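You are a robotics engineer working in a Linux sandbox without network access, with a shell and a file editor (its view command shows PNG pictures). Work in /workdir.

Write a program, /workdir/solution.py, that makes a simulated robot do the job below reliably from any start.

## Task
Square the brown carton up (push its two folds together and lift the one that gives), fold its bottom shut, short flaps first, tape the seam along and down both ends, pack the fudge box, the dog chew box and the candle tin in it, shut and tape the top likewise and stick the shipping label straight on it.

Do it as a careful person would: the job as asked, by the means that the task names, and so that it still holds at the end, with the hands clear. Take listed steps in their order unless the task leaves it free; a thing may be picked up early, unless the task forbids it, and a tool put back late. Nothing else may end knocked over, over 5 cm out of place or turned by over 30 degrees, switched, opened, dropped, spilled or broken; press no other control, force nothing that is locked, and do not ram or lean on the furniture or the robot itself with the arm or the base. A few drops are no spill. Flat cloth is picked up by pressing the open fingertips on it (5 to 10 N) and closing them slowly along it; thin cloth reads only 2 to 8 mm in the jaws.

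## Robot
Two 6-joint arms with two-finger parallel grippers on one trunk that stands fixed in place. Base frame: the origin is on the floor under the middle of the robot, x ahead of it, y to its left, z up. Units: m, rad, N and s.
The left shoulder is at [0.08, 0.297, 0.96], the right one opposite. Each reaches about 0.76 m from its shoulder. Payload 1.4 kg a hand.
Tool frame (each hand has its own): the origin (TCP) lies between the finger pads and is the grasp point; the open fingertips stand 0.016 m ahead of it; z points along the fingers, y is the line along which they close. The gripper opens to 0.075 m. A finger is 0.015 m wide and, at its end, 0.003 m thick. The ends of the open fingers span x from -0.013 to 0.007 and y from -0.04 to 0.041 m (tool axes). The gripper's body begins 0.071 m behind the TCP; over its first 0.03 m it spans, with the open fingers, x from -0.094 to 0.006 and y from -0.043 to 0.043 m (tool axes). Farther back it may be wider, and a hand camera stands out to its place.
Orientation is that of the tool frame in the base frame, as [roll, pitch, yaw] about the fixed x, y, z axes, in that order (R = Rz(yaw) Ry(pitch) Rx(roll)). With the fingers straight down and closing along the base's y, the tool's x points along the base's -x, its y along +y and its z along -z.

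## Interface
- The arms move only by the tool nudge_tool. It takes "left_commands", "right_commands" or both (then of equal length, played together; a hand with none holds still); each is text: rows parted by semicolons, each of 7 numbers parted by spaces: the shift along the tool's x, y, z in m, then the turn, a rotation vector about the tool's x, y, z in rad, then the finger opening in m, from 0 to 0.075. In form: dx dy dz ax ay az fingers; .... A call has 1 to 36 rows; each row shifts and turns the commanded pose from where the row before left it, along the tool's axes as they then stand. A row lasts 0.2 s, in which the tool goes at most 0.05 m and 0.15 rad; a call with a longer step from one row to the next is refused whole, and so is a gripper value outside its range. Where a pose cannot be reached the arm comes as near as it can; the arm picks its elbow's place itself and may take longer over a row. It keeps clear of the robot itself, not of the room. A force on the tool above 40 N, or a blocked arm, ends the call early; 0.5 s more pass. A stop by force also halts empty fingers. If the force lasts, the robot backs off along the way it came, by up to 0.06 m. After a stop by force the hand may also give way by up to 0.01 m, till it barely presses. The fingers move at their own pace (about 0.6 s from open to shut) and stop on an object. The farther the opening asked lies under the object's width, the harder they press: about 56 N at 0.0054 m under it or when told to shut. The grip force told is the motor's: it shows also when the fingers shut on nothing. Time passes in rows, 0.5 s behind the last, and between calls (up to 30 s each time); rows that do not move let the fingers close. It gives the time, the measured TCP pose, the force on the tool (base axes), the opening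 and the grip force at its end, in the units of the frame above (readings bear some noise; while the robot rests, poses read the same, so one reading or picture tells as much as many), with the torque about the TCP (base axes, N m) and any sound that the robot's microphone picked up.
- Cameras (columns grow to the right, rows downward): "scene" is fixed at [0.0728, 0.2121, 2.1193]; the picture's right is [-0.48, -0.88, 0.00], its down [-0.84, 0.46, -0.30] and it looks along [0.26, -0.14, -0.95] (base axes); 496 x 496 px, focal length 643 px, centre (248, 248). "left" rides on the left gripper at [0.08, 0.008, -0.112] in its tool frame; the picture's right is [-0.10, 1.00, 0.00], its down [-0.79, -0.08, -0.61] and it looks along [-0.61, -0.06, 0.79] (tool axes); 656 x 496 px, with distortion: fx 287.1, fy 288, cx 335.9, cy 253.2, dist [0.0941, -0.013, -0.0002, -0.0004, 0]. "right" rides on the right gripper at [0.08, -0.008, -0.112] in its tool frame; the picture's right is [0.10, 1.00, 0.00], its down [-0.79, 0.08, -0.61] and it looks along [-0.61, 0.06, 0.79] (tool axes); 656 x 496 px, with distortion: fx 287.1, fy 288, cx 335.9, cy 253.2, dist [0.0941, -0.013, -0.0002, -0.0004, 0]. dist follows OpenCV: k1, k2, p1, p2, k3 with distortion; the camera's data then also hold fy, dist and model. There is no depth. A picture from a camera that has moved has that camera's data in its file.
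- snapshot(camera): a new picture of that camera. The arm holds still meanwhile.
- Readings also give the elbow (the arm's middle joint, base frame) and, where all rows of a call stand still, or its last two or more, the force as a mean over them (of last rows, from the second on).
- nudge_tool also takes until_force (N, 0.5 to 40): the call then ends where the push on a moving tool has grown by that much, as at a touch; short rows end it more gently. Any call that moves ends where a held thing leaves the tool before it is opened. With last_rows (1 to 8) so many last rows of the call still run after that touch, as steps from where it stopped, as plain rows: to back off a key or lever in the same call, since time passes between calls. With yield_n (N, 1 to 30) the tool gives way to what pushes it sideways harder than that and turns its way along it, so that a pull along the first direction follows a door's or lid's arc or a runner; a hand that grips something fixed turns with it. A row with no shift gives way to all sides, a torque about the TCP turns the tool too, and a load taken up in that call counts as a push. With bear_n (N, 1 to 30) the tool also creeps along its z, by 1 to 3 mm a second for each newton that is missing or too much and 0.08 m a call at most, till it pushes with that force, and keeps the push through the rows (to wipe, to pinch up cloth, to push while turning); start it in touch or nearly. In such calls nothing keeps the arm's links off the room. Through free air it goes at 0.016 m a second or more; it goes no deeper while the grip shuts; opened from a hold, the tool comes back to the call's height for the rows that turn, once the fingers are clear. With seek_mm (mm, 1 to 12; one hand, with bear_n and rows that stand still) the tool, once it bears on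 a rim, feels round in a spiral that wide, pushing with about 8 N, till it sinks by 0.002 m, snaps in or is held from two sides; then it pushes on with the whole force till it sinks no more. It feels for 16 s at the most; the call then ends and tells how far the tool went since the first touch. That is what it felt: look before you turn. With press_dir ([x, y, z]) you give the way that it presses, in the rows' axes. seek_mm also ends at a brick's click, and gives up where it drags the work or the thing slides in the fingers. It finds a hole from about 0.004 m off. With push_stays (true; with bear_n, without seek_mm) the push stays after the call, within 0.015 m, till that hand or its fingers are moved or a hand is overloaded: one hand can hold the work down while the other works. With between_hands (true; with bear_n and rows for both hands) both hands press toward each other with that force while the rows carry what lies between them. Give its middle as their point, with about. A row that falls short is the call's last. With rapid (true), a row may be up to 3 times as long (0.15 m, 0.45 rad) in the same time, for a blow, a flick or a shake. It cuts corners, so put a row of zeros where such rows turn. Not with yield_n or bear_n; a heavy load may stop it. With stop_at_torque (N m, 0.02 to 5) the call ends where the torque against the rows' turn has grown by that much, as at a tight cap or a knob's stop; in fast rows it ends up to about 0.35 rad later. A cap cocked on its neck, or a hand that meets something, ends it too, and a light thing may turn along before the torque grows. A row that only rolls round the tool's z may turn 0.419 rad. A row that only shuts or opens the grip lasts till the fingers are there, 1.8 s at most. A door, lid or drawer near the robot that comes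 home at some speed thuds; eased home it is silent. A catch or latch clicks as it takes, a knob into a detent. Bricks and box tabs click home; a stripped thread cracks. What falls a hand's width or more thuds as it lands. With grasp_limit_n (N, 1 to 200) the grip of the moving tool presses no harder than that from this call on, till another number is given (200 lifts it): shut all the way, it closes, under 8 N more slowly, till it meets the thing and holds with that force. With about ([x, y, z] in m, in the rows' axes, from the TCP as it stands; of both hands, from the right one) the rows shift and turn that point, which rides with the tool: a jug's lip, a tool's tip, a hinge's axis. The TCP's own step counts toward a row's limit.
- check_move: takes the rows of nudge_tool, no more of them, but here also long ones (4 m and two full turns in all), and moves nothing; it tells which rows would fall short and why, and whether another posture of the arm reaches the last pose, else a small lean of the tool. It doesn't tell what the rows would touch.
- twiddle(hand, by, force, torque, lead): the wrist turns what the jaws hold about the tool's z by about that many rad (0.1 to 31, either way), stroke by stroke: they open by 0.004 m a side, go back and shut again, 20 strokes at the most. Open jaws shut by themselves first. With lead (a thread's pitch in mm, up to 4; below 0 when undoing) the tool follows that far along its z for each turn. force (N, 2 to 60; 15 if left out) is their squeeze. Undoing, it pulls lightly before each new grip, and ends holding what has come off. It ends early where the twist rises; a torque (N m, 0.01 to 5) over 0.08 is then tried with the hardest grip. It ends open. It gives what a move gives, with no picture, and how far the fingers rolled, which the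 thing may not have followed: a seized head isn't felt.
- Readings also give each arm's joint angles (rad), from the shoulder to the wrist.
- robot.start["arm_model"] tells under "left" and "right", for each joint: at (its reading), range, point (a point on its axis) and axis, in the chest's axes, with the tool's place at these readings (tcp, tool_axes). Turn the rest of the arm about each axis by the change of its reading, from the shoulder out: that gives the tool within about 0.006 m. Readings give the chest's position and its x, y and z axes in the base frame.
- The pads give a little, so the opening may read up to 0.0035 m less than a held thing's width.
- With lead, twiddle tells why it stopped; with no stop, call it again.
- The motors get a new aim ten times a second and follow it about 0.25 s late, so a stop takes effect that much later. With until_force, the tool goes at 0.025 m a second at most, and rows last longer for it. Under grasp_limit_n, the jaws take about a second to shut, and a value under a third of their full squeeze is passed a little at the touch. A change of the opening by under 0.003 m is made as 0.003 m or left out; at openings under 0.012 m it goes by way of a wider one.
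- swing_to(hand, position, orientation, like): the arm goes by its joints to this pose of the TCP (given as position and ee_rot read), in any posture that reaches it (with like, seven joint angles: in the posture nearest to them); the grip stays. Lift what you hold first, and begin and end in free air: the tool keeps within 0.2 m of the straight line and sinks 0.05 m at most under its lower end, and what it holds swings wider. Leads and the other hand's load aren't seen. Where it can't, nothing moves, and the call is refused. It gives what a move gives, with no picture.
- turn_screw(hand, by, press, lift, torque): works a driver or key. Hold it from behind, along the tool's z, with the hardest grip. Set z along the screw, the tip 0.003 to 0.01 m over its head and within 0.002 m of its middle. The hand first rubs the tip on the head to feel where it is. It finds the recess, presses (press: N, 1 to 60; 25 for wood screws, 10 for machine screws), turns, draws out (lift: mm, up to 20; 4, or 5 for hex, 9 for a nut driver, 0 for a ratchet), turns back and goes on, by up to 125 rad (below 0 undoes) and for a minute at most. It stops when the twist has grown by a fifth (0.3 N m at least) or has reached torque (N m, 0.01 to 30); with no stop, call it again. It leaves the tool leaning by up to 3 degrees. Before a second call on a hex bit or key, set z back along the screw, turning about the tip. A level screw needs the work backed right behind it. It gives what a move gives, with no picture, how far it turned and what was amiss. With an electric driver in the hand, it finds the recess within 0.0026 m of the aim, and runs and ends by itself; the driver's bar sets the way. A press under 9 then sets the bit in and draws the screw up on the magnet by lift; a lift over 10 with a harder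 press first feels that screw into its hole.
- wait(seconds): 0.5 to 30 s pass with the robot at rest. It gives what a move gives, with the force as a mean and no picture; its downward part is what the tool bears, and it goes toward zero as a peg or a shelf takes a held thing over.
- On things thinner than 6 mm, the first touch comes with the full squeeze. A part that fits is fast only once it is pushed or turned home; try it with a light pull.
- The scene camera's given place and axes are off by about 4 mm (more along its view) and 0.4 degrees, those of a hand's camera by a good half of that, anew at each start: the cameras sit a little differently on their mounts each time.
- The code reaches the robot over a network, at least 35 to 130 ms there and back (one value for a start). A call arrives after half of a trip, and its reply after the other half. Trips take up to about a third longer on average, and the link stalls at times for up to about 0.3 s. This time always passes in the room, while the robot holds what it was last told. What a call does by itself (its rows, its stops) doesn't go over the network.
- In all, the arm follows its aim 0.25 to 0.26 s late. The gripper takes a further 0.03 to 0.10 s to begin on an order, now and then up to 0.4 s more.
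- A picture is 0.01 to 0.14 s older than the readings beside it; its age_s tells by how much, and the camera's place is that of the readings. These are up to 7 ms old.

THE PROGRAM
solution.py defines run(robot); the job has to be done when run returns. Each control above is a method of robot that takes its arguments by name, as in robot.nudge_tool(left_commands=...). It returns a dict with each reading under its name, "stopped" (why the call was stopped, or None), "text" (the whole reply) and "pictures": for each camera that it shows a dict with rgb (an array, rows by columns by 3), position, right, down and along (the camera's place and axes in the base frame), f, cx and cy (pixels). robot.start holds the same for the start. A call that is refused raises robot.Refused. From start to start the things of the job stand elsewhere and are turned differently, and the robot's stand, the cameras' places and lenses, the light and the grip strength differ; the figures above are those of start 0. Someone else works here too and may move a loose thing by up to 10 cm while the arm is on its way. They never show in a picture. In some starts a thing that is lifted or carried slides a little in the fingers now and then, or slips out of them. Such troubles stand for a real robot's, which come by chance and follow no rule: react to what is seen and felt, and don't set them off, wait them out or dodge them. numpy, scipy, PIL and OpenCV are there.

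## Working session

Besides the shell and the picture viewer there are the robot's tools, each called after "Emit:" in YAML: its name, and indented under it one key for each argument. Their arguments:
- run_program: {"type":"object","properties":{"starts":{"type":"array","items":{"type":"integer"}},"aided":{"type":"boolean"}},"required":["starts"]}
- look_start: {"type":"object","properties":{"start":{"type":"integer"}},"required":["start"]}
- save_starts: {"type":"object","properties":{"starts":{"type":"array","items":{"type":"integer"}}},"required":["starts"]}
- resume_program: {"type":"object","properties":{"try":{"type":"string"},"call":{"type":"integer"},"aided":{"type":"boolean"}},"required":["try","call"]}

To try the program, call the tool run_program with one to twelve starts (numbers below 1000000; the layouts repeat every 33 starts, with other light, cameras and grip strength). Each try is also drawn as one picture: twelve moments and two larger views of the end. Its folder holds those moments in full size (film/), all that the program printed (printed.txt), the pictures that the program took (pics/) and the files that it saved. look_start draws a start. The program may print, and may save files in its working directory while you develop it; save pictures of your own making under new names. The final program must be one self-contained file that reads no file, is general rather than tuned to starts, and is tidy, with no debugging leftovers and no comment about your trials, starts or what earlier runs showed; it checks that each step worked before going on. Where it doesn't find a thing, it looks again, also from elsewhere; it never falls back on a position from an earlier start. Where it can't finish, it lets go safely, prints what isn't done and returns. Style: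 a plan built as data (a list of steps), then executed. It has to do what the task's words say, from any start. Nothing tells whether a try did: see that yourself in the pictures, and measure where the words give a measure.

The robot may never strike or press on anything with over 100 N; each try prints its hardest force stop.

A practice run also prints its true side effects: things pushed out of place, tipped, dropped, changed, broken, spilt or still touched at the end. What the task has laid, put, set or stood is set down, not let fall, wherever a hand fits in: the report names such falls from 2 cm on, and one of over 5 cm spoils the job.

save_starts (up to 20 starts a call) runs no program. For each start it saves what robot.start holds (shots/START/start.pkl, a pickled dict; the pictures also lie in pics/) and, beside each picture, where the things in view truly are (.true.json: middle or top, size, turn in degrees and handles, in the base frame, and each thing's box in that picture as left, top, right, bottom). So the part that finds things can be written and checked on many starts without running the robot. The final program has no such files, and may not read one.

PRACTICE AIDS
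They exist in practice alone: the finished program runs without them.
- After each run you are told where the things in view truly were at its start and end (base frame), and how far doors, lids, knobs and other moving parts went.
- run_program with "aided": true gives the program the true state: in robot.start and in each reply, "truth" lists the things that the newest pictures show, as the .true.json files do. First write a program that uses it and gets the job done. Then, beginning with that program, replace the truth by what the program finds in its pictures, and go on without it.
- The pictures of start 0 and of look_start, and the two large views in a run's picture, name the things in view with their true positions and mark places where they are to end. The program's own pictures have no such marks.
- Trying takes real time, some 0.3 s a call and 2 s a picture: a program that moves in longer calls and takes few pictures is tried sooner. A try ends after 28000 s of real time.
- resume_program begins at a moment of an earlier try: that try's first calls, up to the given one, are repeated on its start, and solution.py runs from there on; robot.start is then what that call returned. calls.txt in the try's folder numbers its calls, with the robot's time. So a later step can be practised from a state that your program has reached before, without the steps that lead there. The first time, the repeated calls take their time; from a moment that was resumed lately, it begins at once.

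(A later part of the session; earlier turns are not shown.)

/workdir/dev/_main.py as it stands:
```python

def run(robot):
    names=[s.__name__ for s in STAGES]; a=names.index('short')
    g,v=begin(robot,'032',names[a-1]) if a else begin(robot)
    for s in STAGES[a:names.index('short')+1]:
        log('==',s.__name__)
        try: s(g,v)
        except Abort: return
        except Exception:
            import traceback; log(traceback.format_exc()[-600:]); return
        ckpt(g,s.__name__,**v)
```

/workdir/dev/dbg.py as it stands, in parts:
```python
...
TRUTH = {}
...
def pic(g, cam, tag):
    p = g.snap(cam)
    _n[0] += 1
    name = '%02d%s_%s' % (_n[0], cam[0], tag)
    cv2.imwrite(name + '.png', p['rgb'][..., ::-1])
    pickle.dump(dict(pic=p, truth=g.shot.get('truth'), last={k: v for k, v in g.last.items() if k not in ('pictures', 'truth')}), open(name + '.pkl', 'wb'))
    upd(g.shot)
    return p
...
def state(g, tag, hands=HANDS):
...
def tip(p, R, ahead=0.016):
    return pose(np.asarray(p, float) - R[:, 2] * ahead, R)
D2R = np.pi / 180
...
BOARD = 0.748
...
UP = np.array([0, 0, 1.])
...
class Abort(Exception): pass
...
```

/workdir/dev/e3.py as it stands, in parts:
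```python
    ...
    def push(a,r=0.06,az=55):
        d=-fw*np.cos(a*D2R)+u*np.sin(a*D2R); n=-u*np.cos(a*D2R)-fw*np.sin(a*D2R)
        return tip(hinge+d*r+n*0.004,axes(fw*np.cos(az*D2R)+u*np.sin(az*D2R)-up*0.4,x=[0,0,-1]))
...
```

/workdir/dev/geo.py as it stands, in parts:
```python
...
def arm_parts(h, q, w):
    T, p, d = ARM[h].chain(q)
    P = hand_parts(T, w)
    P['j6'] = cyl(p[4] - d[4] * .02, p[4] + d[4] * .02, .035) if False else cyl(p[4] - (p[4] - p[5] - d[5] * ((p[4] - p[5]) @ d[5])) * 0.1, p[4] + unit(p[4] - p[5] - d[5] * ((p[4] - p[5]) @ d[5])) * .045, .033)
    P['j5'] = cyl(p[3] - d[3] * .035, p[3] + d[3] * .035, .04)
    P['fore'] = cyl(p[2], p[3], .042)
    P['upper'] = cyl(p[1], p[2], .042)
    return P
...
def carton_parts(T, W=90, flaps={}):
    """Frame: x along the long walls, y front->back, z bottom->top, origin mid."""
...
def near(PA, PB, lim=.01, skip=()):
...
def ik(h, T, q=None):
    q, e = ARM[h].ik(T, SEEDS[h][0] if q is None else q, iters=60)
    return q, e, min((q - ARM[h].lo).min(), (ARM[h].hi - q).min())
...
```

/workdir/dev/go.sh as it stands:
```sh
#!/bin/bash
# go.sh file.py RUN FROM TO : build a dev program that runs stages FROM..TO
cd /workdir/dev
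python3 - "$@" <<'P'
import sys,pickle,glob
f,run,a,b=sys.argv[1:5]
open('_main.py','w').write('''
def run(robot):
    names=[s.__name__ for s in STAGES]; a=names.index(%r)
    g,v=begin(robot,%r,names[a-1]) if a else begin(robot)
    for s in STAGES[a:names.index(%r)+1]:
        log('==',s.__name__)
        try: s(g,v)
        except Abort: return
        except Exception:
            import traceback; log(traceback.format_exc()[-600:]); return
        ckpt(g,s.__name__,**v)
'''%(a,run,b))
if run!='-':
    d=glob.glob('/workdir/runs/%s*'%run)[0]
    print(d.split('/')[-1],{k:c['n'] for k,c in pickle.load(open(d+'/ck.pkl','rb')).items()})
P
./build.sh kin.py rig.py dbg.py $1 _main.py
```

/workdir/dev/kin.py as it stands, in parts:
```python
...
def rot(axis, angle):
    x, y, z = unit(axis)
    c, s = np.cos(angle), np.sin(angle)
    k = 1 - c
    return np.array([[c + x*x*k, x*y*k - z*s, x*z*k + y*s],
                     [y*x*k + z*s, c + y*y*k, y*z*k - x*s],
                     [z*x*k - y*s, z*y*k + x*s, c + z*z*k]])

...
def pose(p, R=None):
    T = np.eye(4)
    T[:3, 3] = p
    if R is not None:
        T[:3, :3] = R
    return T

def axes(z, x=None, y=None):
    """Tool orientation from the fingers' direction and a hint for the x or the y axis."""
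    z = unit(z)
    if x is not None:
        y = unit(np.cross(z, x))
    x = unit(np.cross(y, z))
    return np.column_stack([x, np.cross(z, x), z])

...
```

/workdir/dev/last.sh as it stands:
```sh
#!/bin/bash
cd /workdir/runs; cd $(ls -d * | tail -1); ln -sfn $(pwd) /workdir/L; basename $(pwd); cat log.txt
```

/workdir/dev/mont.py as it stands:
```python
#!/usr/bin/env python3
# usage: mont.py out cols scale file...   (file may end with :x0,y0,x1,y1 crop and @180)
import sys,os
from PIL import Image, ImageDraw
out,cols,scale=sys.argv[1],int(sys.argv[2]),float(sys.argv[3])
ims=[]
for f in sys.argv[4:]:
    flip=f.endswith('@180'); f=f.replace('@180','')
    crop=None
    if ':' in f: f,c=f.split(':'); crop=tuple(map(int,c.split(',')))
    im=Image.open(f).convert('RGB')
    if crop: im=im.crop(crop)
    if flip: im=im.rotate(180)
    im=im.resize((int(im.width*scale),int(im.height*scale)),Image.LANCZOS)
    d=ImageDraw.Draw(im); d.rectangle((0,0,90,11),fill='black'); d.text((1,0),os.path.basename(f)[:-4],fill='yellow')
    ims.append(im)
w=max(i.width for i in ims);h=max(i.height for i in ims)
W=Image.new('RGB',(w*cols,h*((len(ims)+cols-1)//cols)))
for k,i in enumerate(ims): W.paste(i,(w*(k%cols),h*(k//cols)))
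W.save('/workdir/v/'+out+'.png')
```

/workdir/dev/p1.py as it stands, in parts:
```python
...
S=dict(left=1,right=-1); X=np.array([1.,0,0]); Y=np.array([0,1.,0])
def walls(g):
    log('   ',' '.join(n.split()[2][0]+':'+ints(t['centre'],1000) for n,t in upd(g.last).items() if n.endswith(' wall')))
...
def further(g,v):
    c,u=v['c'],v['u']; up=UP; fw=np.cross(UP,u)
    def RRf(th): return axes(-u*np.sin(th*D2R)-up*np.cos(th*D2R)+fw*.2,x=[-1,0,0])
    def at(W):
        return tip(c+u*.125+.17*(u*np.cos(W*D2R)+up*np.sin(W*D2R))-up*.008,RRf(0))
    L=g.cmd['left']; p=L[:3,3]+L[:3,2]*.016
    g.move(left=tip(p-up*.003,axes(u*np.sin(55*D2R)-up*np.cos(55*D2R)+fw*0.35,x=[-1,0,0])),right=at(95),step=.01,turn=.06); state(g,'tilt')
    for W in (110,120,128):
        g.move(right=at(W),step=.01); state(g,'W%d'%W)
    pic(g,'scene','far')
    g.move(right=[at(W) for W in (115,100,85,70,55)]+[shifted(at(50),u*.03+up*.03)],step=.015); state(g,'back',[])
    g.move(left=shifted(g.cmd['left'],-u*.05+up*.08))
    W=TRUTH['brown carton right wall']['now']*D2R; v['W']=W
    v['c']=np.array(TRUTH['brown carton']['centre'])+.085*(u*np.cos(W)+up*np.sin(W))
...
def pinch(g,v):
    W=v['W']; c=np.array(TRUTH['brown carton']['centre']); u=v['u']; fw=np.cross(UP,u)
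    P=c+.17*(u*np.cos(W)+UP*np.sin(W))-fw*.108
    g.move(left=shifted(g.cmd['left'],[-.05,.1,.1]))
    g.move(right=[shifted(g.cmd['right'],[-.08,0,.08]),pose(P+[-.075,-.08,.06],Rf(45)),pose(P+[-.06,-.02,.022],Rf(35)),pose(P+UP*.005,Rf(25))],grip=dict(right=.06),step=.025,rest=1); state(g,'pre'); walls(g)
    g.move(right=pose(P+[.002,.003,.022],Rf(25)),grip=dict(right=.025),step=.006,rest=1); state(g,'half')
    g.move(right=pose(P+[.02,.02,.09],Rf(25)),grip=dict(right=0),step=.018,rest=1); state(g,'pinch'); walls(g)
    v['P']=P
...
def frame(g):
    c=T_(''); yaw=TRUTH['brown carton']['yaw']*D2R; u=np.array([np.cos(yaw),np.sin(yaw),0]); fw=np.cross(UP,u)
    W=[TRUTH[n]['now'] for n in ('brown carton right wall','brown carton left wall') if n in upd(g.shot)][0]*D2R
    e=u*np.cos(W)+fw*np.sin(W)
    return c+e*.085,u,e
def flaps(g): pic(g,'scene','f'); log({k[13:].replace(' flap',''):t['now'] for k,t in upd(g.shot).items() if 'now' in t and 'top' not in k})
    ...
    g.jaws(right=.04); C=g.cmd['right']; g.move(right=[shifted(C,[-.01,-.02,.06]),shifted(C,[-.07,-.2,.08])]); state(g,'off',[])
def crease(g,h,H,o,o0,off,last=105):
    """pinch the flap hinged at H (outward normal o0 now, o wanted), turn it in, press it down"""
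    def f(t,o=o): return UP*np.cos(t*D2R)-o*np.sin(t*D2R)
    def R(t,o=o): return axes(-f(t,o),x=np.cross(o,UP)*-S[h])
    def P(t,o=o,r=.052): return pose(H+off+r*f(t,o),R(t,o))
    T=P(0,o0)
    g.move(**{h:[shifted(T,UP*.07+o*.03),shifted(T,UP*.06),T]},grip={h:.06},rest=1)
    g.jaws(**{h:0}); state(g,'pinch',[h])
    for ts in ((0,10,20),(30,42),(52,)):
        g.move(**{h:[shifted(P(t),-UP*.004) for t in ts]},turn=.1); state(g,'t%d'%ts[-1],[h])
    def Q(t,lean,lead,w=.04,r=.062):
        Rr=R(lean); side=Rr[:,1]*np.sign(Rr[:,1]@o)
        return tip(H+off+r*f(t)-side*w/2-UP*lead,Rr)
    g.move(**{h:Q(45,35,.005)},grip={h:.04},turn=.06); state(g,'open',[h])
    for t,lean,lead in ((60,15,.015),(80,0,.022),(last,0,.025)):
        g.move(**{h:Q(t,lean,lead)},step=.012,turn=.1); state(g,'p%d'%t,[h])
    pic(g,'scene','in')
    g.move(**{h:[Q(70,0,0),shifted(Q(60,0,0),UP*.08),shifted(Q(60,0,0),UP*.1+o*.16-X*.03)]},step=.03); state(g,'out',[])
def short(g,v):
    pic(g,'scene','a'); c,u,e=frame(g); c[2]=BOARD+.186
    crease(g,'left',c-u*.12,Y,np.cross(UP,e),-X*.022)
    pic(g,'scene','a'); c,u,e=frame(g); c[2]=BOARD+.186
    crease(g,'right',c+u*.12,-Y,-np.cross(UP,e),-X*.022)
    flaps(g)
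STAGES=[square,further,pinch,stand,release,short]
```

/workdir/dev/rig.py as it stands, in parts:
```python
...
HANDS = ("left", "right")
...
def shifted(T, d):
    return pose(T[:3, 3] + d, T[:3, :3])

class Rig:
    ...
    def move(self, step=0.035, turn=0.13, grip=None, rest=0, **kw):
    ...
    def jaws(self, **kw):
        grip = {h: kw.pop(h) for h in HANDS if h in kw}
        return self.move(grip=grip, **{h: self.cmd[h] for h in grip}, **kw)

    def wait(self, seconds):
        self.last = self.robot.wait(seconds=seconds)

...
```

```bash
cd /workdir
cd dev; cat > e11.py <<'E'
from p1 import *
def further(g,v):
    c,u=v['c'],v['u']; up=UP; fw=np.cross(UP,u)
    def RRf(th): return axes(-u*np.sin(th*D2R)-up*np.cos(th*D2R)+fw*.2,x=[-1,0,0])
    def at(W): return tip(c+u*.125+.17*(u*np.cos(W*D2R)+up*np.sin(W*D2R))-up*.008,RRf(0))
    L=g.cmd['left']; p=L[:3,3]+L[:3,2]*.016
    g.move(left=tip(p-up*.003,axes(u*np.sin(55*D2R)-up*np.cos(55*D2R)+fw*0.35,x=[-1,0,0])),right=at(95),step=.01,turn=.06)
    for dwell in (0,0,0,10,0):
        g.move(right=[at(W) for W in (85,95,110,120,128)],step=.012); state(g,'far',[])
        if dwell: g.wait(dwell)
        g.move(right=[at(W) for W in (115,100,85,70,60)],step=.015,rest=2); state(g,'back%d'%dwell,[])
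STAGES=[square,further]
E
cat build.sh; sed -i 's/kin.py rig.py dbg.py \$1 _main.py/kin.py rig.py dbg.py $(grep -q "^from p1" $1 \&\& echo p1.py) $1 _main.py/' go.sh; ./go.sh e11.py 025 further further; grep -c "^from p1" ../solution.py
```

```text
#!/bin/bash
# usage: build.sh a.py b.py ...  -> ../solution.py
cd /workdir/dev
cat "$@" | grep -v '^from [a-z_0-9]* import \*' > ../solution.py
python3 -m py_compile ../solution.py && echo built
025_start11 {'square': 6, 'further': 13}
built
0
```

Emit:
resume_program:
  try: "025_start11"
  call: 6
  aided: true

```text
start 11: the program ran to its end; ended at 68 s after 12 calls; force stops 0; side effects: none; picture: runs/034_start11/film.png
truly, at the start (base frame, m): brown carton middle [0.425, -0.005, 0.75], turned -90.0 degrees; fudge box middle [0.31, 0.24, 0.766], turned -86.0 degrees; brown carton inside top [0.38, -0.005, 0.836], turned -90.0 degrees; dog chew box middle [0.418, 0.236, 0.768], turned -146.0 degrees; candle tin middle [0.315, -0.355, 0.768], turned -90.0 degrees; shipping label middle [0.545, 0.26, 0.823], turned -90.0 degrees; brown carton left bottom flap middle [0.335, 0.03, 0.757], turned to 0.0 degrees (shut 90.0, open 0.0); brown carton back bottom flap middle [0.331, -0.175, 0.76], turned to 0.0 degrees (shut 90.0, open 0.0); brown carton front bottom flap middle [0.331, -0.005, 0.75], turned to 0.0 degrees (shut 90.0, open 0.0); brown carton left wall middle [0.425, 0.03, 0.757], turned to 2.0 degrees (shut 90.0, open 0.0); label feeder middle [0.571, 0.26, 0.785], turned -90.0 degrees; brown carton right bottom flap middle [0.335, -0.21, 0.753], turned to -0.0 degrees (shut 90.0, open 0.0); brown carton back wall middle [0.425, -0.175, 0.76], turned to 178.0 degrees (shut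 90.0, open 0.0); brown carton left top flap middle [0.515, 0.03, 0.757], turned to 0.0 degrees (shut 90.0, open 0.0); grey packing board middle [0.45, -0.09, 0.744], turned -90.0 degrees; brown carton right wall middle [0.425, -0.21, 0.753], turned to 2.0 degrees (shut 90.0, open 0.0)
truly, at the end (base frame, m): brown carton middle [0.493, -0.131, 0.75], turned -87.0 degrees; fudge box middle [0.31, 0.24, 0.766], turned -86.0 degrees; brown carton inside top [0.448, -0.133, 0.836], turned -87.0 degrees; dog chew box middle [0.418, 0.236, 0.768], turned -146.0 degrees; candle tin middle [0.315, -0.355, 0.768], turned -90.0 degrees; shipping label middle [0.545, 0.26, 0.823], turned -90.0 degrees; brown carton left wall middle [0.486, -0.004, 0.836], turned to 93.0 degrees (shut 90.0, open 0.0); brown carton right wall middle [0.499, -0.248, 0.837], turned to 93.0 degrees (shut 90.0, open 0.0); brown carton left bottom flap middle [0.396, -0.009, 0.836], turned to 0.0 degrees (shut 90.0, open 0.0); grey packing board middle [0.45, -0.091, 0.744], turned -90.0 degrees; brown carton right bottom flap middle [0.409, -0.252, 0.836], turned to -0.0 degrees (shut 90.0, open 0.0); brown carton left top flap middle [0.576, 0.0, 0.836], turned to 0.0 degrees (shut 90.0, open 0.0); brown carton right top flap middle [0.588, -0.243, 0.836], turned to -0.0 degrees (shut 90.0, open 0.0); brown carton front bottom flap middle [0.399, -0.135, 0.75], turned to 0.5 degrees (shut 90.0, open 0.0); brown carton front top flap middle [0.586, -0.126, 0.75], turned to 0.3 degrees (shut 90.0, open 0.0); red tape gun middle [0.439, -0.466, 0.777], turned 10.0 degrees
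truly, parts that move: brown carton left bottom flap turns from 90 (shut) to 0 (open) degrees: 0 at the start, 0 to 0 on the way, 0 at the end; brown carton back bottom flap turns from 90 (shut) to 0 (open) degrees: 0 at the start, 0 to 0 on the way, 0 at the end; brown carton front bottom flap turns from 90 (shut) to 0 (open) degrees: 0 at the start, 0 to 0.5 on the way, 0.5 at the end; brown carton left wall turns from 90 (shut) to 0 (open) degrees: 2 at the start, 2 to 135 on the way, 93 at the end; brown carton right bottom flap turns from 90 (shut) to 0 (open) degrees: -0 at the start, -0 to -0 on the way, -0 at the end; brown carton back wall turns from 90 (shut) to 0 (open) degrees: 178 at the start, 45 to 178 on the way, 45 at the end; brown carton left top flap turns from 90 (shut) to 0 (open) degrees: 0 at the start, 0 to 0 on the way, 0 at the end; brown carton right wall turns from 90 (shut) to 0 (open) degrees: 2 at the start, 2 to 135 on the way, 93 at the end
```

```bash
cd /workdir; dev/last.sh
```

```text
034_start11
resumed 15.7 15.7 0,0,0,0,0,0
== further
far t21 C[478,-127,756 y-90 t3] L[545,260,823 y-90 t0] Fu[310,240,766 y-86 t0] Do[418,236,768 y-146 t0] Ti[315,-355,768 y-90 t0] bb=0 lb=0 rb=0 bt=0 lt=0 rt=0 W=133
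back0 t25 C[478,-119,750 y-90 t0] W=66
far t29 C[481,-130,757 y-89 t3] W=135
back0 t33 C[481,-126,750 y-89 t0] W=72
far t37 C[484,-130,757 y-88 t3] fb=0 W=135
back0 t41 C[484,-127,750 y-88 t0] W=78
far t45 C[488,-130,757 y-87 t3] W=134
back10 t60 C[489,-129,750 y-87 t0] G[439,-466,777 y10 t0] ft=0 W=93
far t64 C[492,-132,756 y-87 t3] W=135
back0 t68 C[493,-131,750 y-87 t0] W=93
CKPT further call 18
```

```bash
cd /workdir
cd dev; python3 - <<'E'
s=open('p1.py').read()
s=s.replace("""    for W in (110,120,128):
        g.move(right=at(W),step=.01); state(g,'W%d'%W)
    pic(g,'scene','far')
""","""    g.move(right=[at(W) for W in (110,120,128)],step=.01); g.wait(10); state(g,'far',[])
""").replace("(115,100,85,70,55)]+[shifted(at(50),u*.03+up*.03)]","(115,100,85,75)]+[shifted(at(70),u*.05+up*.03)]")
a=s.index("def crease(g")
s=s[:a]+'''def short(g,v):
    pic(g,'scene','a'); c,u,e=frame(g); c[2]=BOARD+.186; n=-u
    def at(h,th,lead,r=.066):
        o=n*S[h]; R=axes(-o*np.sin(42*D2R)-UP*np.cos(42*D2R),x=o); t=th*D2R
        return tip(c+o*.122+r*(UP*np.cos(t)-o*np.sin(t))-lead*(UP*np.sin(t)+o*np.cos(t)),R)
    g.move(**{h:[shifted(at(h,0,-.05),UP*.06),at(h,0,-.03)] for h in HANDS},grip=dict(left=.06,right=.06),rest=1); state(g,'pre')
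    for ths in ((0,10,20),(30,45),(60,75),(90,),(105,120)):
        g.move(**{h:[at(h,t,min(.022,t*.001)) for t in ths] for h in HANDS},step=.012); state(g,'th%d'%ths[-1])
        if abs(TRUTH['brown carton right wall']['now']-90)>14: break
    g.wait(5); state(g,'dwell')
    pic(g,'scene','in')
    g.move(**{h:[at(h,100,0),at(h,80,0),shifted(at(h,40,0),UP*.04+n*S[h]*.05)] for h in HANDS},step=.02,rest=1); state(g,'out',[])
    flaps(g)
STAGES=[square,further,pinch,stand,release,short]
'''
s=s.replace("; walls(g)","")
open('p1.py','w').write(s)
E
./go.sh p1.py 025 further short
```

```text
025_start11 {'square': 6, 'further': 13}
built
```

Emit:
resume_program:
  try: "025_start11"
  call: 6
  aided: true

```text
start 11: the program ran to its end; ended at 78 s after 25 calls; force stops 0; side effects: none; picture: runs/035_start11/film.png
truly, at the start (base frame, m): brown carton middle [0.425, -0.005, 0.75], turned -90.0 degrees; fudge box middle [0.31, 0.24, 0.766], turned -86.0 degrees; brown carton inside top [0.38, -0.005, 0.836], turned -90.0 degrees; dog chew box middle [0.418, 0.236, 0.768], turned -146.0 degrees; candle tin middle [0.315, -0.355, 0.768], turned -90.0 degrees; shipping label middle [0.545, 0.26, 0.823], turned -90.0 degrees; brown carton left bottom flap middle [0.335, 0.03, 0.757], turned to 0.0 degrees (shut 90.0, open 0.0); brown carton back bottom flap middle [0.331, -0.175, 0.76], turned to 0.0 degrees (shut 90.0, open 0.0); brown carton front bottom flap middle [0.331, -0.005, 0.75], turned to 0.0 degrees (shut 90.0, open 0.0); brown carton left wall middle [0.425, 0.03, 0.757], turned to 2.0 degrees (shut 90.0, open 0.0); label feeder middle [0.571, 0.26, 0.785], turned -90.0 degrees; brown carton right bottom flap middle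 [0.335, -0.21, 0.753], turned to -0.0 degrees (shut 90.0, open 0.0); brown carton back wall middle [0.425, -0.175, 0.76], turned to 178.0 degrees (shut 90.0, open 0.0); brown carton left top flap middle [0.515, 0.03, 0.757], turned to 0.0 degrees (shut 90.0, open 0.0); grey packing board middle [0.45, -0.09, 0.744], turned -90.0 degrees; brown carton right wall middle [0.425, -0.21, 0.753], turned to 2.0 degrees (shut 90.0, open 0.0)
truly, at the end (base frame, m): brown carton middle [0.352, -0.084, 0.884], turned -85.0 degrees; fudge box middle [0.31, 0.24, 0.766], turned -86.0 degrees; brown carton inside top [0.439, -0.076, 0.929], turned -85.0 degrees; dog chew box middle [0.418, 0.236, 0.768], turned -146.0 degrees; candle tin middle [0.315, -0.355, 0.768], turned -90.0 degrees; shipping label middle [0.545, 0.26, 0.823], turned -90.0 degrees; brown carton left bottom flap middle [0.431, 0.0, 0.941], turned to 77.0 degrees (shut 90.0, open 0.0); brown carton right bottom flap middle [0.447, -0.159, 0.942], turned to 75.8 degrees (shut 90.0, open 0.0); brown carton left wall middle [0.428, 0.042, 0.884], turned to 88.1 degrees (shut 90.0, open 0.0); brown carton right wall middle [0.45, -0.201, 0.884], turned to 88.1 degrees (shut 90.0, open 0.0); brown carton front bottom flap middle [0.353, -0.084, 0.978], turned to 0.5 degrees (shut 90.0, open 0.0); brown carton back bottom flap middle [0.525, -0.074, 0.978], turned to 0.9 degrees (shut 90.0, open 0.0); brown carton back wall middle [0.526, -0.074, 0.884], turned to 91.9 degrees (shut 90.0, open 0.0); brown carton left top flap middle [0.428, 0.042, 0.795], turned to 0.0 degrees (shut 90.0, open 0.0); brown carton right top flap middle [0.45, -0.201, 0.795], turned to -0.0 degrees (shut 90.0, open 0.0); brown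 carton front top flap middle [0.353, -0.084, 0.791], turned to 1.0 degrees (shut 90.0, open 0.0)
truly, parts that move: brown carton left bottom flap turns from 90 (shut) to 0 (open) degrees: 0 at the start, 0 to 130.3 on the way, 77 at the end; brown carton back bottom flap turns from 90 (shut) to 0 (open) degrees: 0 at the start, -7.4 to 12 on the way, 0.9 at the end; brown carton front bottom flap turns from 90 (shut) to 0 (open) degrees: 0 at the start, 0 to 0.5 on the way, 0.5 at the end; brown carton left wall turns from 90 (shut) to 0 (open) degrees: 2 at the start, 2 to 133.8 on the way, 88.1 at the end; brown carton right bottom flap turns from 90 (shut) to 0 (open) degrees: -0 at the start, -0 to 128.4 on the way, 75.8 at the end; brown carton back wall turns from 90 (shut) to 0 (open) degrees: 178 at the start, 46.2 to 178 on the way, 91.9 at the end; brown carton left top flap turns from 90 (shut) to 0 (open) degrees: 0 at the start, 0 to 0 on the way, 0 at the end; brown carton right wall turns from 90 (shut) to 0 (open) degrees: 2 at the start, 2 to 133.8 on the way, 88.1 at the end
```

```bash
cd /workdir; dev/last.sh; dev/mont.py a 3 0.9 L/0*.png
```

```text
035_start11
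resumed 15.7 15.7 0,0,0,0,0,0
== further
tilt t17 C[477,-112,750 y-90 t0] Fu[310,240,766 y-86 t0] Do[418,236,768 y-146 t0] Ti[315,-355,768 y-90 t0] bb=0 fb=0 lb=0 rb=0 bt=0 lt=0 rt=0 W=94 |l 476,26,765 e3,7,-1 r1,0,1 F0,1,1 w0.0 |r 479,-225,924 e-1,-5,-1 r-1,0,0 F4,0,1 w0.0
far t31 C[479,-127,757 y-90 t3] W=134
back t34 C[479,-123,750 y-90 t0] G[439,-466,777 y10 t0] W=90
CKPT further call 11
== pinch
pre t43 |l 423,172,941 e0,2,-4 r0,0,0 F0,0,-1 w0.0 |r 370,-122,927 e-1,0,2 r0,0,0 F-3,-1,2 w60.2
half t44 C[478,-122,754 y-90 t2] bb=-1 |l 423,172,941 e0,3,-4 r0,0,0 F0,-1,-1 w0.0 |r 370,-121,936 e-3,-1,-6 r-1,1,0 F0,0,-1 w25.3
pinch t46 C[445,-111,792 y-89 t18] bb=-7 |l 423,172,941 e1,3,-4 r0,0,0 F0,0,0 w0.0 |r 390,-103,1002 e-1,0,-8 r-1,1,0 F1,0,-1 w2.7
CKPT pinch call 15
== stand
up t49 C[285,-82,887 y-88 t69] W=89 |l 423,172,941 e1,3,-4 r0,0,0 F0,0,-1 w0.0 |r 414,-79,1061 e-2,1,-4 r-1,0,0 F-3,-1,-4 w2.7
down t52 C[362,-82,884 y-89 t90] bb=12 bt=2 |l 423,172,942 e1,3,-4 r0,0,0 F0,0,0 w0.0 |r 522,-80,1001 e-13,-1,10 r0,1,-1 F-6,-2,1 w2.7
CKPT stand call 17
== release
off t58 C[352,-83,884 y-87 t90] bb=1 W=88
CKPT release call 20
== short
  lean right 445,-244,1012 0mm 3deg
pre t62 bt=1 ft=1 |l 429,81,1010 e1,0,-2 r0,0,0 F2,1,0 w60.5 |r 447,-242,1013 e2,2,1 r0,0,0 F-5,0,-2 w59.7
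th20 t64 C[352,-84,884 y-85 t90] lb=26 rb=26 |l 434,30,1000 e2,20,-1 r3,1,2 F-3,7,0 w60.5 |r 445,-187,999 e4,-14,-2 r-3,-1,-1 F4,-5,3 w59.7
th45 t65 lb=52 rb=53 |l 435,7,983 e1,18,6 r2,0,1 F0,4,3 w60.5 |r 444,-164,980 e4,-12,3 r-2,-1,-1 F1,-2,6 w59.7
th75 t67 lb=89 rb=89 |l 437,-11,954 e3,7,12 r0,-1,1 F-3,5,2 w60.5 |r 444,-152,951 e3,-7,9 r-1,-1,-1 F-1,-2,3 w59.7
th90 t68 lb=100 rb=101 |l 441,-19,942 e7,-5,18 r-3,-2,0 F2,-1,4 w60.5 |r 443,-143,937 e3,5,13 r2,-1,0 F0,0,4 w59.7
th120 t69 lb=130 rb=128 |l 434,-7,906 e2,-13,12 r-3,-1,-1 F2,-2,2 w60.5 |r 442,-155,907 e1,13,13 r3,-1,1 F0,2,2 w59.7
dwell t75 |l 434,-7,906 e2,-12,12 r-3,-1,-1 F1,-2,2 w60.5 |r 442,-155,906 e1,13,13 r3,-1,0 F0,2,3 w59.7
  lean right 444,-221,1036 0mm 5deg
out t78 L[545,260,823 y-90 t0] lb=77 rb=76
{'left bottom': 77.0, 'right bottom': 75.8, 'left wall': 88.1, 'right wall': 88.1, 'front bottom': 0.5, 'back bottom': 0.9, 'back wall': 91.9}
CKPT short call 31
```

```bash
cd /workdir
cd dev; python3 - <<'E'
s=open('p1.py').read()
s=s.replace("STAGES=[square,further,pinch,stand,release,short]",'''def long(g,v):
    c,u,e=frame(g); c[2]=BOARD+.19; fw=np.cross(UP,u)
    def at(h,th,lead,r=.066):
        o=-fw*S[h]; b=dict(left=60,right=80)[h]*D2R; t=th*D2R
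        R=axes((fw*np.cos(b)-UP*np.sin(b))*np.cos(.6)+u*S[h]*np.sin(.6),x=-u*S[h])
        return tip(c+o*.087+r*(UP*np.cos(t)-o*np.sin(t))-lead*(UP*np.sin(t)+o*np.cos(t))-u*S[h]*np.interp(th,[50,90],[0,.02]),R)
    g.move(**{h:[shifted(at(h,0,-.03),UP*.07-u*S[h]*.04),at(h,0,-.025)] for h in HANDS},grip=dict(left=0,right=0),rest=1); state(g,'pre')
    for ths in ((0,10,20),(30,45),(60,75),(90,)):
        g.move(**{h:[at(h,t,min(.022,t*.001)) for t in ths] for h in HANDS},step=.012); state(g,'th%d'%ths[-1])
        if abs(TRUTH['brown carton']['yaw']+90)>20: break
    g.move(**{h:shifted(g.cmd[h],-UP*.02) for h in HANDS},step=.01); state(g,'press')
    g.wait(8); state(g,'dwell')
    pic(g,'scene','in')
    g.move(**{h:[at(h,70,0),shifted(at(h,50,0),UP*.03),shifted(at(h,50,0),UP*.07-u*S[h]*.15)] for h in HANDS},step=.02,rest=1); state(g,'out',[])
    flaps(g)
STAGES=[square,further,pinch,stand,release,short,long]''')
s=s.replace("def long(g,v):\n","def long(g,v):\n    pic(g,'scene','a')\n")
open('p1.py','w').write(s)
E
./go.sh p1.py 035 long long
```

```text
035_start11 {'further': 11, 'pinch': 15, 'stand': 17, 'release': 20, 'short': 31}
built
```

Emit:
resume_program:
  try: "035_start11"
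  call: 31
  aided: true

```text
start 11: the program ran to its end; ended at 86 s after 7 calls; force stops 0; side effects: parcel front bottom is still touched; parcel back bottom is still touched; picture: runs/036_start11/film.png
truly, at the start (base frame, m): brown carton middle [0.425, -0.005, 0.75], turned -90.0 degrees; fudge box middle [0.31, 0.24, 0.766], turned -86.0 degrees; brown carton inside top [0.38, -0.005, 0.836], turned -90.0 degrees; dog chew box middle [0.418, 0.236, 0.768], turned -146.0 degrees; candle tin middle [0.315, -0.355, 0.768], turned -90.0 degrees; shipping label middle [0.545, 0.26, 0.823], turned -90.0 degrees; brown carton left bottom flap middle [0.335, 0.03, 0.757], turned to 0.0 degrees (shut 90.0, open 0.0); brown carton back bottom flap middle [0.331, -0.175, 0.76], turned to 0.0 degrees (shut 90.0, open 0.0); brown carton front bottom flap middle [0.331, -0.005, 0.75], turned to 0.0 degrees (shut 90.0, open 0.0); brown carton left wall middle [0.425, 0.03, 0.757], turned to 2.0 degrees (shut 90.0, open 0.0); label feeder middle [0.571, 0.26, 0.785], turned -90.0 degrees; brown carton right bottom flap middle [0.335, -0.21, 0.753], turned to -0.0 degrees (shut 90.0, open 0.0); brown carton back wall middle [0.425, -0.175, 0.76], turned to 178.0 degrees (shut 90.0, open 0.0); brown carton left top flap middle [0.515, 0.03, 0.757], turned to 0.0 degrees (shut 90.0, open 0.0); grey packing board middle [0.45, -0.09, 0.744], turned -90.0 degrees; brown carton right wall middle [0.425, -0.21, 0.753], turned to 2.0 degrees (shut 90.0, open 0.0)
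truly, at the end (base frame, m): brown carton middle [0.373, -0.089, 0.884], turned -87.0 degrees; fudge box middle [0.31, 0.24, 0.766], turned -86.0 degrees; brown carton inside top [0.459, -0.085, 0.929], turned -87.0 degrees; dog chew box middle [0.418, 0.236, 0.768], turned -146.0 degrees; candle tin middle [0.315, -0.355, 0.768], turned -90.0 degrees; shipping label middle [0.545, 0.26, 0.823], turned -90.0 degrees; brown carton front bottom flap middle [0.375, -0.089, 0.978], turned to 3.0 degrees (shut 90.0, open 0.0); brown carton back bottom flap middle [0.545, -0.081, 0.978], turned to 1.1 degrees (shut 90.0, open 0.0); brown carton right bottom flap middle [0.463, -0.165, 0.942], turned to 75.8 degrees (shut 90.0, open 0.0); brown carton left bottom flap middle [0.456, -0.005, 0.941], turned to 77.0 degrees (shut 90.0, open 0.0); brown carton back wall middle [0.546, -0.081, 0.884], turned to 90.1 degrees (shut 90.0, open 0.0); brown carton right wall middle [0.465, -0.206, 0.884], turned to 89.9 degrees (shut 90.0, open 0.0); brown carton front top flap middle [0.373, -0.089, 0.791], turned to -0.3 degrees (shut 90.0, open 0.0); brown carton left wall middle [0.454, 0.037, 0.884], turned to 89.9 degrees (shut 90.0, open 0.0); brown carton right top flap middle [0.465, -0.206, 0.795], turned to -0.0 degrees (shut 90.0, open 0.0); brown carton left top flap middle [0.454, 0.037, 0.795], turned to 0.0 degrees (shut 90.0, open 0.0)
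truly, parts that move: brown carton left bottom flap turns from 90 (shut) to 0 (open) degrees: 0 at the start, 0 to 130.3 on the way, 77 at the end; brown carton back bottom flap turns from 90 (shut) to 0 (open) degrees: 0 at the start, -7.4 to 12 on the way, 1.1 at the end; brown carton front bottom flap turns from 90 (shut) to 0 (open) degrees: 0 at the start, 0 to 9.5 on the way, 3 at the end; brown carton left wall turns from 90 (shut) to 0 (open) degrees: 2 at the start, 2 to 133.8 on the way, 89.9 at the end; brown carton right bottom flap turns from 90 (shut) to 0 (open) degrees: -0 at the start, -0 to 128.4 on the way, 75.8 at the end; brown carton back wall turns from 90 (shut) to 0 (open) degrees: 178 at the start, 46.2 to 178 on the way, 90.1 at the end; brown carton left top flap turns from 90 (shut) to 0 (open) degrees: 0 at the start, 0 to 0 on the way, 0 at the end; brown carton right wall turns from 90 (shut) to 0 (open) degrees: 2 at the start, 2 to 133.8 on the way, 89.9 at the end
```

```bash
cd /workdir; dev/last.sh; dev/mont.py a 3 0.9 L/0*.png
```

```text
036_start11
resumed 77.8 77.8 0,0,0,0,0,0
== long
  lean right 547,-79,1017 0mm 3deg
pre t80 C[352,-84,884 y-85 t90] L[545,260,823 y-90 t0] Fu[310,240,766 y-86 t0] Do[418,236,768 y-146 t0] Ti[315,-355,768 y-90 t0] bb=1 fb=0 lb=77 rb=76 bt=1 ft=1 rt=0 W=88 |l 322,-77,1018 e4,4,3 r0,0,0 F0,0,1 w0.0 |r 547,-80,1012 e0,-1,-5 r0,0,0 F2,0,0 w0.0
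th20 t82 C[356,-88,884 y-88 t90] bb=10 fb=9 ft=0 lt=0 W=90 |l 359,-83,1009 e-25,-8,4 r-2,3,-3 F-8,1,4 w0.0 |r 520,-86,1017 e39,-2,11 r1,-9,-1 F10,1,4 w0.0
th45 t84 C[357,-88,884 y-88 t90] fb=10 bt=2 ft=-1 |l 359,-92,989 e-45,-19,9 r-3,6,-6 F-11,1,5 w0.0 |r 521,-86,1017 e61,1,35 r2,-16,-1 F12,0,5 w0.0
th75 t85 C[364,-87,884 y-88 t90] bb=11 fb=4 ft=-6 |l 361,-93,957 e-50,-33,12 r-5,6,-8 F-10,-2,6 w0.0 |r 528,-86,1016 e74,13,69 r4,-22,0 F9,1,10 w0.0
  extra {'stops so far': 1, 'stopped in row 2 (right hand)': 'the arm was blocked; the commanded pose is now the measured one'}
ABORT stopped in row 2 (right hand): the arm was blocked; the commanded pose is now the measured one t86 STOP(in row 2 (right hand): the arm was blocked; the comm) C[373,-89,884 y-87 t90] bb=1 fb=3 ft=0 |l 364,-98,959 e0,0,0 r0,0,0 F-1,-1,0 w0.0 |r 549,-84,1026 e0,0,0 r0,0,0 F-1,-2,3 w0.0
```

```bash
cd /workdir
cd dev; python3 - <<'E'
s=open('p1.py').read()
s=s.replace("for ths in ((0,10,20),(30,45),(60,75),(90,),(105,120)):","for ths in ((0,10,20,30,45),(60,75,90,105,120,126)):").replace("g.wait(5); state(g,'dwell')\n    pic(g,'scene','in')","g.wait(18); state(g,'dwell')")
s=s.replace("if abs(TRUTH['brown carton']['yaw']+90)>20: break","if abs(TRUTH['brown carton']['yaw']+90)>20 or TRUTH['brown carton back bottom flap']['now']<ths[-1]-25: raise Abort()")
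open('p1.py','w').write(s)
E
./go.sh p1.py 035 short long
```

```text
035_start11 {'further': 11, 'pinch': 15, 'stand': 17, 'release': 20, 'short': 31}
built
```

Emit:
resume_program:
  try: "035_start11"
  call: 20
  aided: true

```text
start 11: the program ran to its end; ended at 95 s after 11 calls; force stops 0; side effects: parcel front bottom is still touched; parcel back bottom is still touched; picture: runs/037_start11/film.png
truly, at the start (base frame, m): brown carton middle [0.425, -0.005, 0.75], turned -90.0 degrees; fudge box middle [0.31, 0.24, 0.766], turned -86.0 degrees; brown carton inside top [0.38, -0.005, 0.836], turned -90.0 degrees; dog chew box middle [0.418, 0.236, 0.768], turned -146.0 degrees; candle tin middle [0.315, -0.355, 0.768], turned -90.0 degrees; shipping label middle [0.545, 0.26, 0.823], turned -90.0 degrees; brown carton left bottom flap middle [0.335, 0.03, 0.757], turned to 0.0 degrees (shut 90.0, open 0.0); brown carton back bottom flap middle [0.331, -0.175, 0.76], turned to 0.0 degrees (shut 90.0, open 0.0); brown carton front bottom flap middle [0.331, -0.005, 0.75], turned to 0.0 degrees (shut 90.0, open 0.0); brown carton left wall middle [0.425, 0.03, 0.757], turned to 2.0 degrees (shut 90.0, open 0.0); label feeder middle [0.571, 0.26, 0.785], turned -90.0 degrees; brown carton right bottom flap middle [0.335, -0.21, 0.753], turned to -0.0 degrees (shut 90.0, open 0.0); brown carton back wall middle [0.425, -0.175, 0.76], turned to 178.0 degrees (shut 90.0, open 0.0); brown carton left top flap middle [0.515, 0.03, 0.757], turned to 0.0 degrees (shut 90.0, open 0.0); grey packing board middle [0.45, -0.09, 0.744], turned -90.0 degrees; brown carton right wall middle [0.425, -0.21, 0.753], turned to 2.0 degrees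 (shut 90.0, open 0.0)
truly, at the end (base frame, m): brown carton middle [0.358, -0.087, 0.884], turned -88.0 degrees; fudge box middle [0.31, 0.24, 0.766], turned -86.0 degrees; brown carton inside top [0.444, -0.084, 0.929], turned -88.0 degrees; dog chew box middle [0.418, 0.236, 0.768], turned -146.0 degrees; candle tin middle [0.315, -0.355, 0.768], turned -90.0 degrees; shipping label middle [0.545, 0.26, 0.823], turned -90.0 degrees; brown carton front bottom flap middle [0.37, -0.087, 0.977], turned to 16.2 degrees (shut 90.0, open 0.0); brown carton back bottom flap middle [0.518, -0.081, 0.976], turned to 17.8 degrees (shut 90.0, open 0.0); brown carton right bottom flap middle [0.447, -0.163, 0.938], turned to 81.5 degrees (shut 90.0, open 0.0); brown carton left bottom flap middle [0.442, -0.005, 0.937], turned to 82.1 degrees (shut 90.0, open 0.0); brown carton back wall middle [0.531, -0.08, 0.884], turned to 90.0 degrees (shut 90.0, open 0.0); brown carton right wall middle [0.449, -0.206, 0.884], turned to 90.0 degrees (shut 90.0, open 0.0); brown carton left wall middle [0.44, 0.038, 0.884], turned to 90.0 degrees (shut 90.0, open 0.0); brown carton front top flap middle [0.356, -0.087, 0.791], turned to -2.7 degrees (shut 90.0, open 0.0); brown carton right top flap middle [0.449, -0.206, 0.794], turned to -0.0 degrees (shut 90.0, open 0.0); brown carton left top flap middle [0.44, 0.038, 0.794], turned to 0.0 degrees (shut 90.0, open 0.0)
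truly, parts that move: brown carton left bottom flap turns from 90 (shut) to 0 (open) degrees: 0 at the start, 0 to 135 on the way, 82.1 at the end; brown carton back bottom flap turns from 90 (shut) to 0 (open) degrees: 0 at the start, -7.4 to 17.8 on the way, 17.8 at the end; brown carton front bottom flap turns from 90 (shut) to 0 (open) degrees: 0 at the start, 0 to 16.2 on the way, 16.2 at the end; brown carton left wall turns from 90 (shut) to 0 (open) degrees: 2 at the start, 2 to 133.8 on the way, 90 at the end; brown carton right bottom flap turns from 90 (shut) to 0 (open) degrees: -0 at the start, -0 to 134.2 on the way, 81.5 at the end; brown carton back wall turns from 90 (shut) to 0 (open) degrees: 178 at the start, 46.2 to 178 on the way, 90 at the end; brown carton left top flap turns from 90 (shut) to 0 (open) degrees: 0 at the start, 0 to 0 on the way, 0 at the end; brown carton right wall turns from 90 (shut) to 0 (open) degrees: 2 at the start, 2 to 133.8 on the way, 90 at the end
```

```bash
cd /workdir; dev/last.sh; dev/mont.py a 3 0.9 L/0[245]*.png
```

```text
037_start11
resumed 58.0 58.0 0,0,0,0,0,0
== short
  lean right 445,-244,1012 0mm 3deg
pre t62 C[352,-83,884 y-87 t90] Fu[310,240,766 y-86 t0] Do[418,236,768 y-146 t0] Ti[315,-355,768 y-90 t0] bb=1 fb=0 lb=0 rb=0 bt=1 ft=1 lt=0 rt=0 W=88 |l 429,82,1010 e1,0,-2 r0,0,0 F1,1,1 w60.5 |r 447,-242,1014 e2,2,2 r0,-1,0 F0,0,0 w59.7
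th45 t65 C[352,-85,884 y-85 t90] lb=54 rb=54 |l 435,7,981 e2,17,4 r2,0,1 F1,5,4 w60.5 |r 445,-164,979 e4,-12,2 r-3,-1,-1 F3,-4,4 w59.7
th126 t67 lb=134 rb=133 |l 436,-3,904 e4,-14,14 r-3,-2,-1 F2,-3,1 w60.5 |r 440,-159,902 e-2,14,12 r3,0,1 F-4,2,2 w59.7
dwell t86 lb=135 rb=134 |l 436,-2,902 e4,-13,13 r-3,-2,-1 F1,-2,2 w60.5 |r 440,-160,901 e-2,13,12 r3,0,0 F-1,2,2 w59.7
  lean right 444,-221,1036 0mm 5deg
out t89 C[351,-86,884 y-85 t90] lb=82 rb=82
{'left bottom': 81.9, 'right bottom': 81.5, 'left wall': 88.0, 'right wall': 88.0, 'front bottom': 0.5, 'back bottom': 0.9, 'back wall': 92.0}
CKPT short call 27
== long
  lean right 546,-81,1017 0mm 3deg
pre t91 L[545,260,823 y-90 t0] |l 316,-80,1019 e-1,3,4 r0,0,0 F-1,3,-1 w0.0 |r 546,-79,1020 e0,2,4 r0,-1,0 F3,0,1 w0.0
th20 t93 C[354,-87,884 y-88 t90] bb=16 fb=13 rb=81 ft=0 W=90 |l 360,-83,1008 e-23,-6,4 r-1,3,-3 F-8,2,2 w0.0 |r 511,-85,1016 e31,2,10 r1,-7,0 F8,1,3 w0.0
th45 t95 C[358,-87,884 y-88 t90] bb=18 fb=16 rb=82 bt=3 ft=-3 |l 366,-91,995 e-38,-16,15 r-3,5,-5 F-10,1,6 w0.0 |r 511,-86,1014 e52,3,32 r2,-14,-1 F9,1,6 w0.0
```

```bash
cd /workdir
cd dev; cat > t5.py <<'E'
from geo import *
Y=np.array([0,1.,0]); X=np.array([1.,0,0])
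for cx,cy in ((.44,-.08),(.465,-.11),(.42,0)):
  c=np.array([cx,cy,BOARD+.19])
  for lean,psi,yp in ((48,38,-.075),):
    L=tip(c+[-.033,-.055,-.008],axes(-Y*np.sin(lean*D2R)-UP*np.cos(lean*D2R),x=-Y))
    ql,e,m=ik('left',L); print('left',round(e*1000),np.degrees(ql).round())
    PL=arm_parts('left',ql,0)
    q=None
    for th in (0,10,30,50,60):
        f=UP*np.cos(th*D2R)-X*np.sin(th*D2R)
        R=rot(Y,(90-th)*D2R)@axes([np.cos(psi*D2R),np.sin(psi*D2R),0],y=[0,0,1])
        q,e,m=ik('right',pose(c+X*.087+Y*yp+f*.06,R),q)
        PR=arm_parts('right',q,.003)
        C=carton_parts(pose(c-UP*.0535,np.column_stack([-Y,X,UP])),90,dict(lt=100,rt=95,bt=th))
        print(th,round(e*1000),round(np.degrees(m)),'RL',near(PR,PL,.015),'RC',near(PR,C,.008,skip=[('f+','bt'),('f-','bt')]),'LC',[x for x in near(PL,C,.008) if x[1] not in('lt','rt')])
E
python3 t5.py
```

```text
left 61 [ 33.  42.  76.  41.  48. 118.]
0 0 3 RL [] RC [] LC [('body', 'lW', 0), ('j6', 'bt', 0)]
10 0 23 RL [] RC [] LC [('body', 'lW', 0), ('j6', 'bt', 0)]
30 0 27 RL [] RC [] LC [('body', 'bt', 1), ('body', 'lW', 0), ('motor', 'bt', 0), ('j6', 'bt', 0)]
50 0 27 RL [] RC [] LC [('f-', 'bt', 0), ('body', 'bt', 0), ('body', 'lW', 0), ('motor', 'bt', 0)]
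60 0 27 RL [] RC [('cam', 'ft', 0), ('stalk', 'ft', 8)] LC [('f-', 'bt', 0), ('body', 'bt', 0), ('body', 'lW', 0), ('motor', 'bt', 0)]
left 66 [ 34.  53.  56.  50.  48. 118.]
0 12 0 RL [] RC [] LC [('body', 'lW', 0), ('j6', 'bt', 0)]
10 0 15 RL [] RC [] LC [('body', 'lW', 0), ('j6', 'bt', 0)]
30 0 31 RL [] RC [] LC [('body', 'bt', 0), ('body', 'lW', 0), ('motor', 'bt', 0), ('j6', 'bt', 2)]
50 0 31 RL [] RC [] LC [('f-', 'bt', 0), ('body', 'bt', 0), ('body', 'lW', 0), ('motor', 'bt', 0)]
60 0 30 RL [] RC [('cam', 'ft', 0), ('stalk', 'ft', 8)] LC [('f-', 'bt', 0), ('body', 'bt', 0), ('body', 'lW', 0), ('motor', 'bt', 0)]
left 34 [ 27.  27. 102.  31.  47. 118.]
0 0 14 RL [] RC [] LC [('body', 'lW', 6), ('j6', 'bt', 7)]
10 0 14 RL [] RC [] LC [('body', 'lW', 6), ('j6', 'bt', 0)]
30 0 14 RL [] RC [] LC [('body', 'lW', 6), ('j6', 'bt', 0)]
50 0 17 RL [] RC [] LC [('body', 'bt', 0), ('body', 'lW', 6), ('motor', 'bt', 0)]
60 0 19 RL [] RC [('cam', 'ft', 0), ('stalk', 'ft', 8)] LC [('f-', 'bt', 3), ('body', 'bt', 0), ('body', 'lW', 6), ('motor', 'bt', 0)]
```

```bash
cd /workdir
cd dev; python3 - <<'E'
s=open('p1.py').read()
a=s.index("def long(g,v)")
s=s[:a]+'''def lead(g,v):
    pic(g,'scene','a'); c,u,e=frame(g); c[2]=BOARD+.19; fw=np.cross(UP,u)
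    RL=axes(u*np.sin(42*D2R)-UP*np.cos(42*D2R),x=-u)
    L=tip(c-u*.062-fw*.035-UP*.03,RL)
    def P(th,r=.06):
        t=th*D2R; f=UP*np.cos(t)-fw*np.sin(t); m=fw*np.cos(t)+UP*np.sin(t)
        return pose(c+fw*.087+u*.07+f*r,axes(-f*np.cos(.66)-u*np.sin(.66),y=m))
    g.move(left=[shifted(L,UP*.1-u*.03),shifted(L,UP*.06),L],right=[shifted(P(4),UP*.07+u*.05),shifted(P(4),UP*.06),P(4)],grip=dict(left=0,right=.05),rest=1); state(g,'pre')
    g.jaws(right=0); state(g,'pinch')
    for ths in ((10,20),(30,40),(52,65)):
        g.move(right=[shifted(P(t),-UP*.008) for t in ths],turn=.08); state(g,'th%d'%ths[-1])
    pic(g,'scene','in')
    g.move(right=[P(t) for t in (50,40,30)],turn=.1)
    g.jaws(right=.03); state(g,'open',[])
    g.move(left=[shifted(L,UP*.06),shifted(L,UP*.12-u*.08)],right=[P(28,.115),shifted(P(15,.13),u*.05+UP*.02)]); state(g,'out',[])
'''+s[a:]
s=s.replace("short,long]","short,lead,long]")
s=s.replace("b=dict(left=60,right=80)[h]*D2R; t=th*D2R","b=dict(left=60,right=80)[h]*D2R; t=(th if h=='left' else np.interp(th,[0,60],[25,60]) if th<60 else th)*D2R")
s=s.replace("""    pic(g,'scene','a')
    c,u,e=frame(g); c[2]=BOARD+.19; fw=np.cross(UP,u)
    def at""","""    pic(g,'scene','a')
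    c,u,e=frame(g); c[2]=BOARD+.19; fw=np.cross(UP,u)
    def at""")
open('p1.py','w').write(s)
E
./go.sh p1.py 037 lead long
```

```text
037_start11 {'short': 27}
built
```

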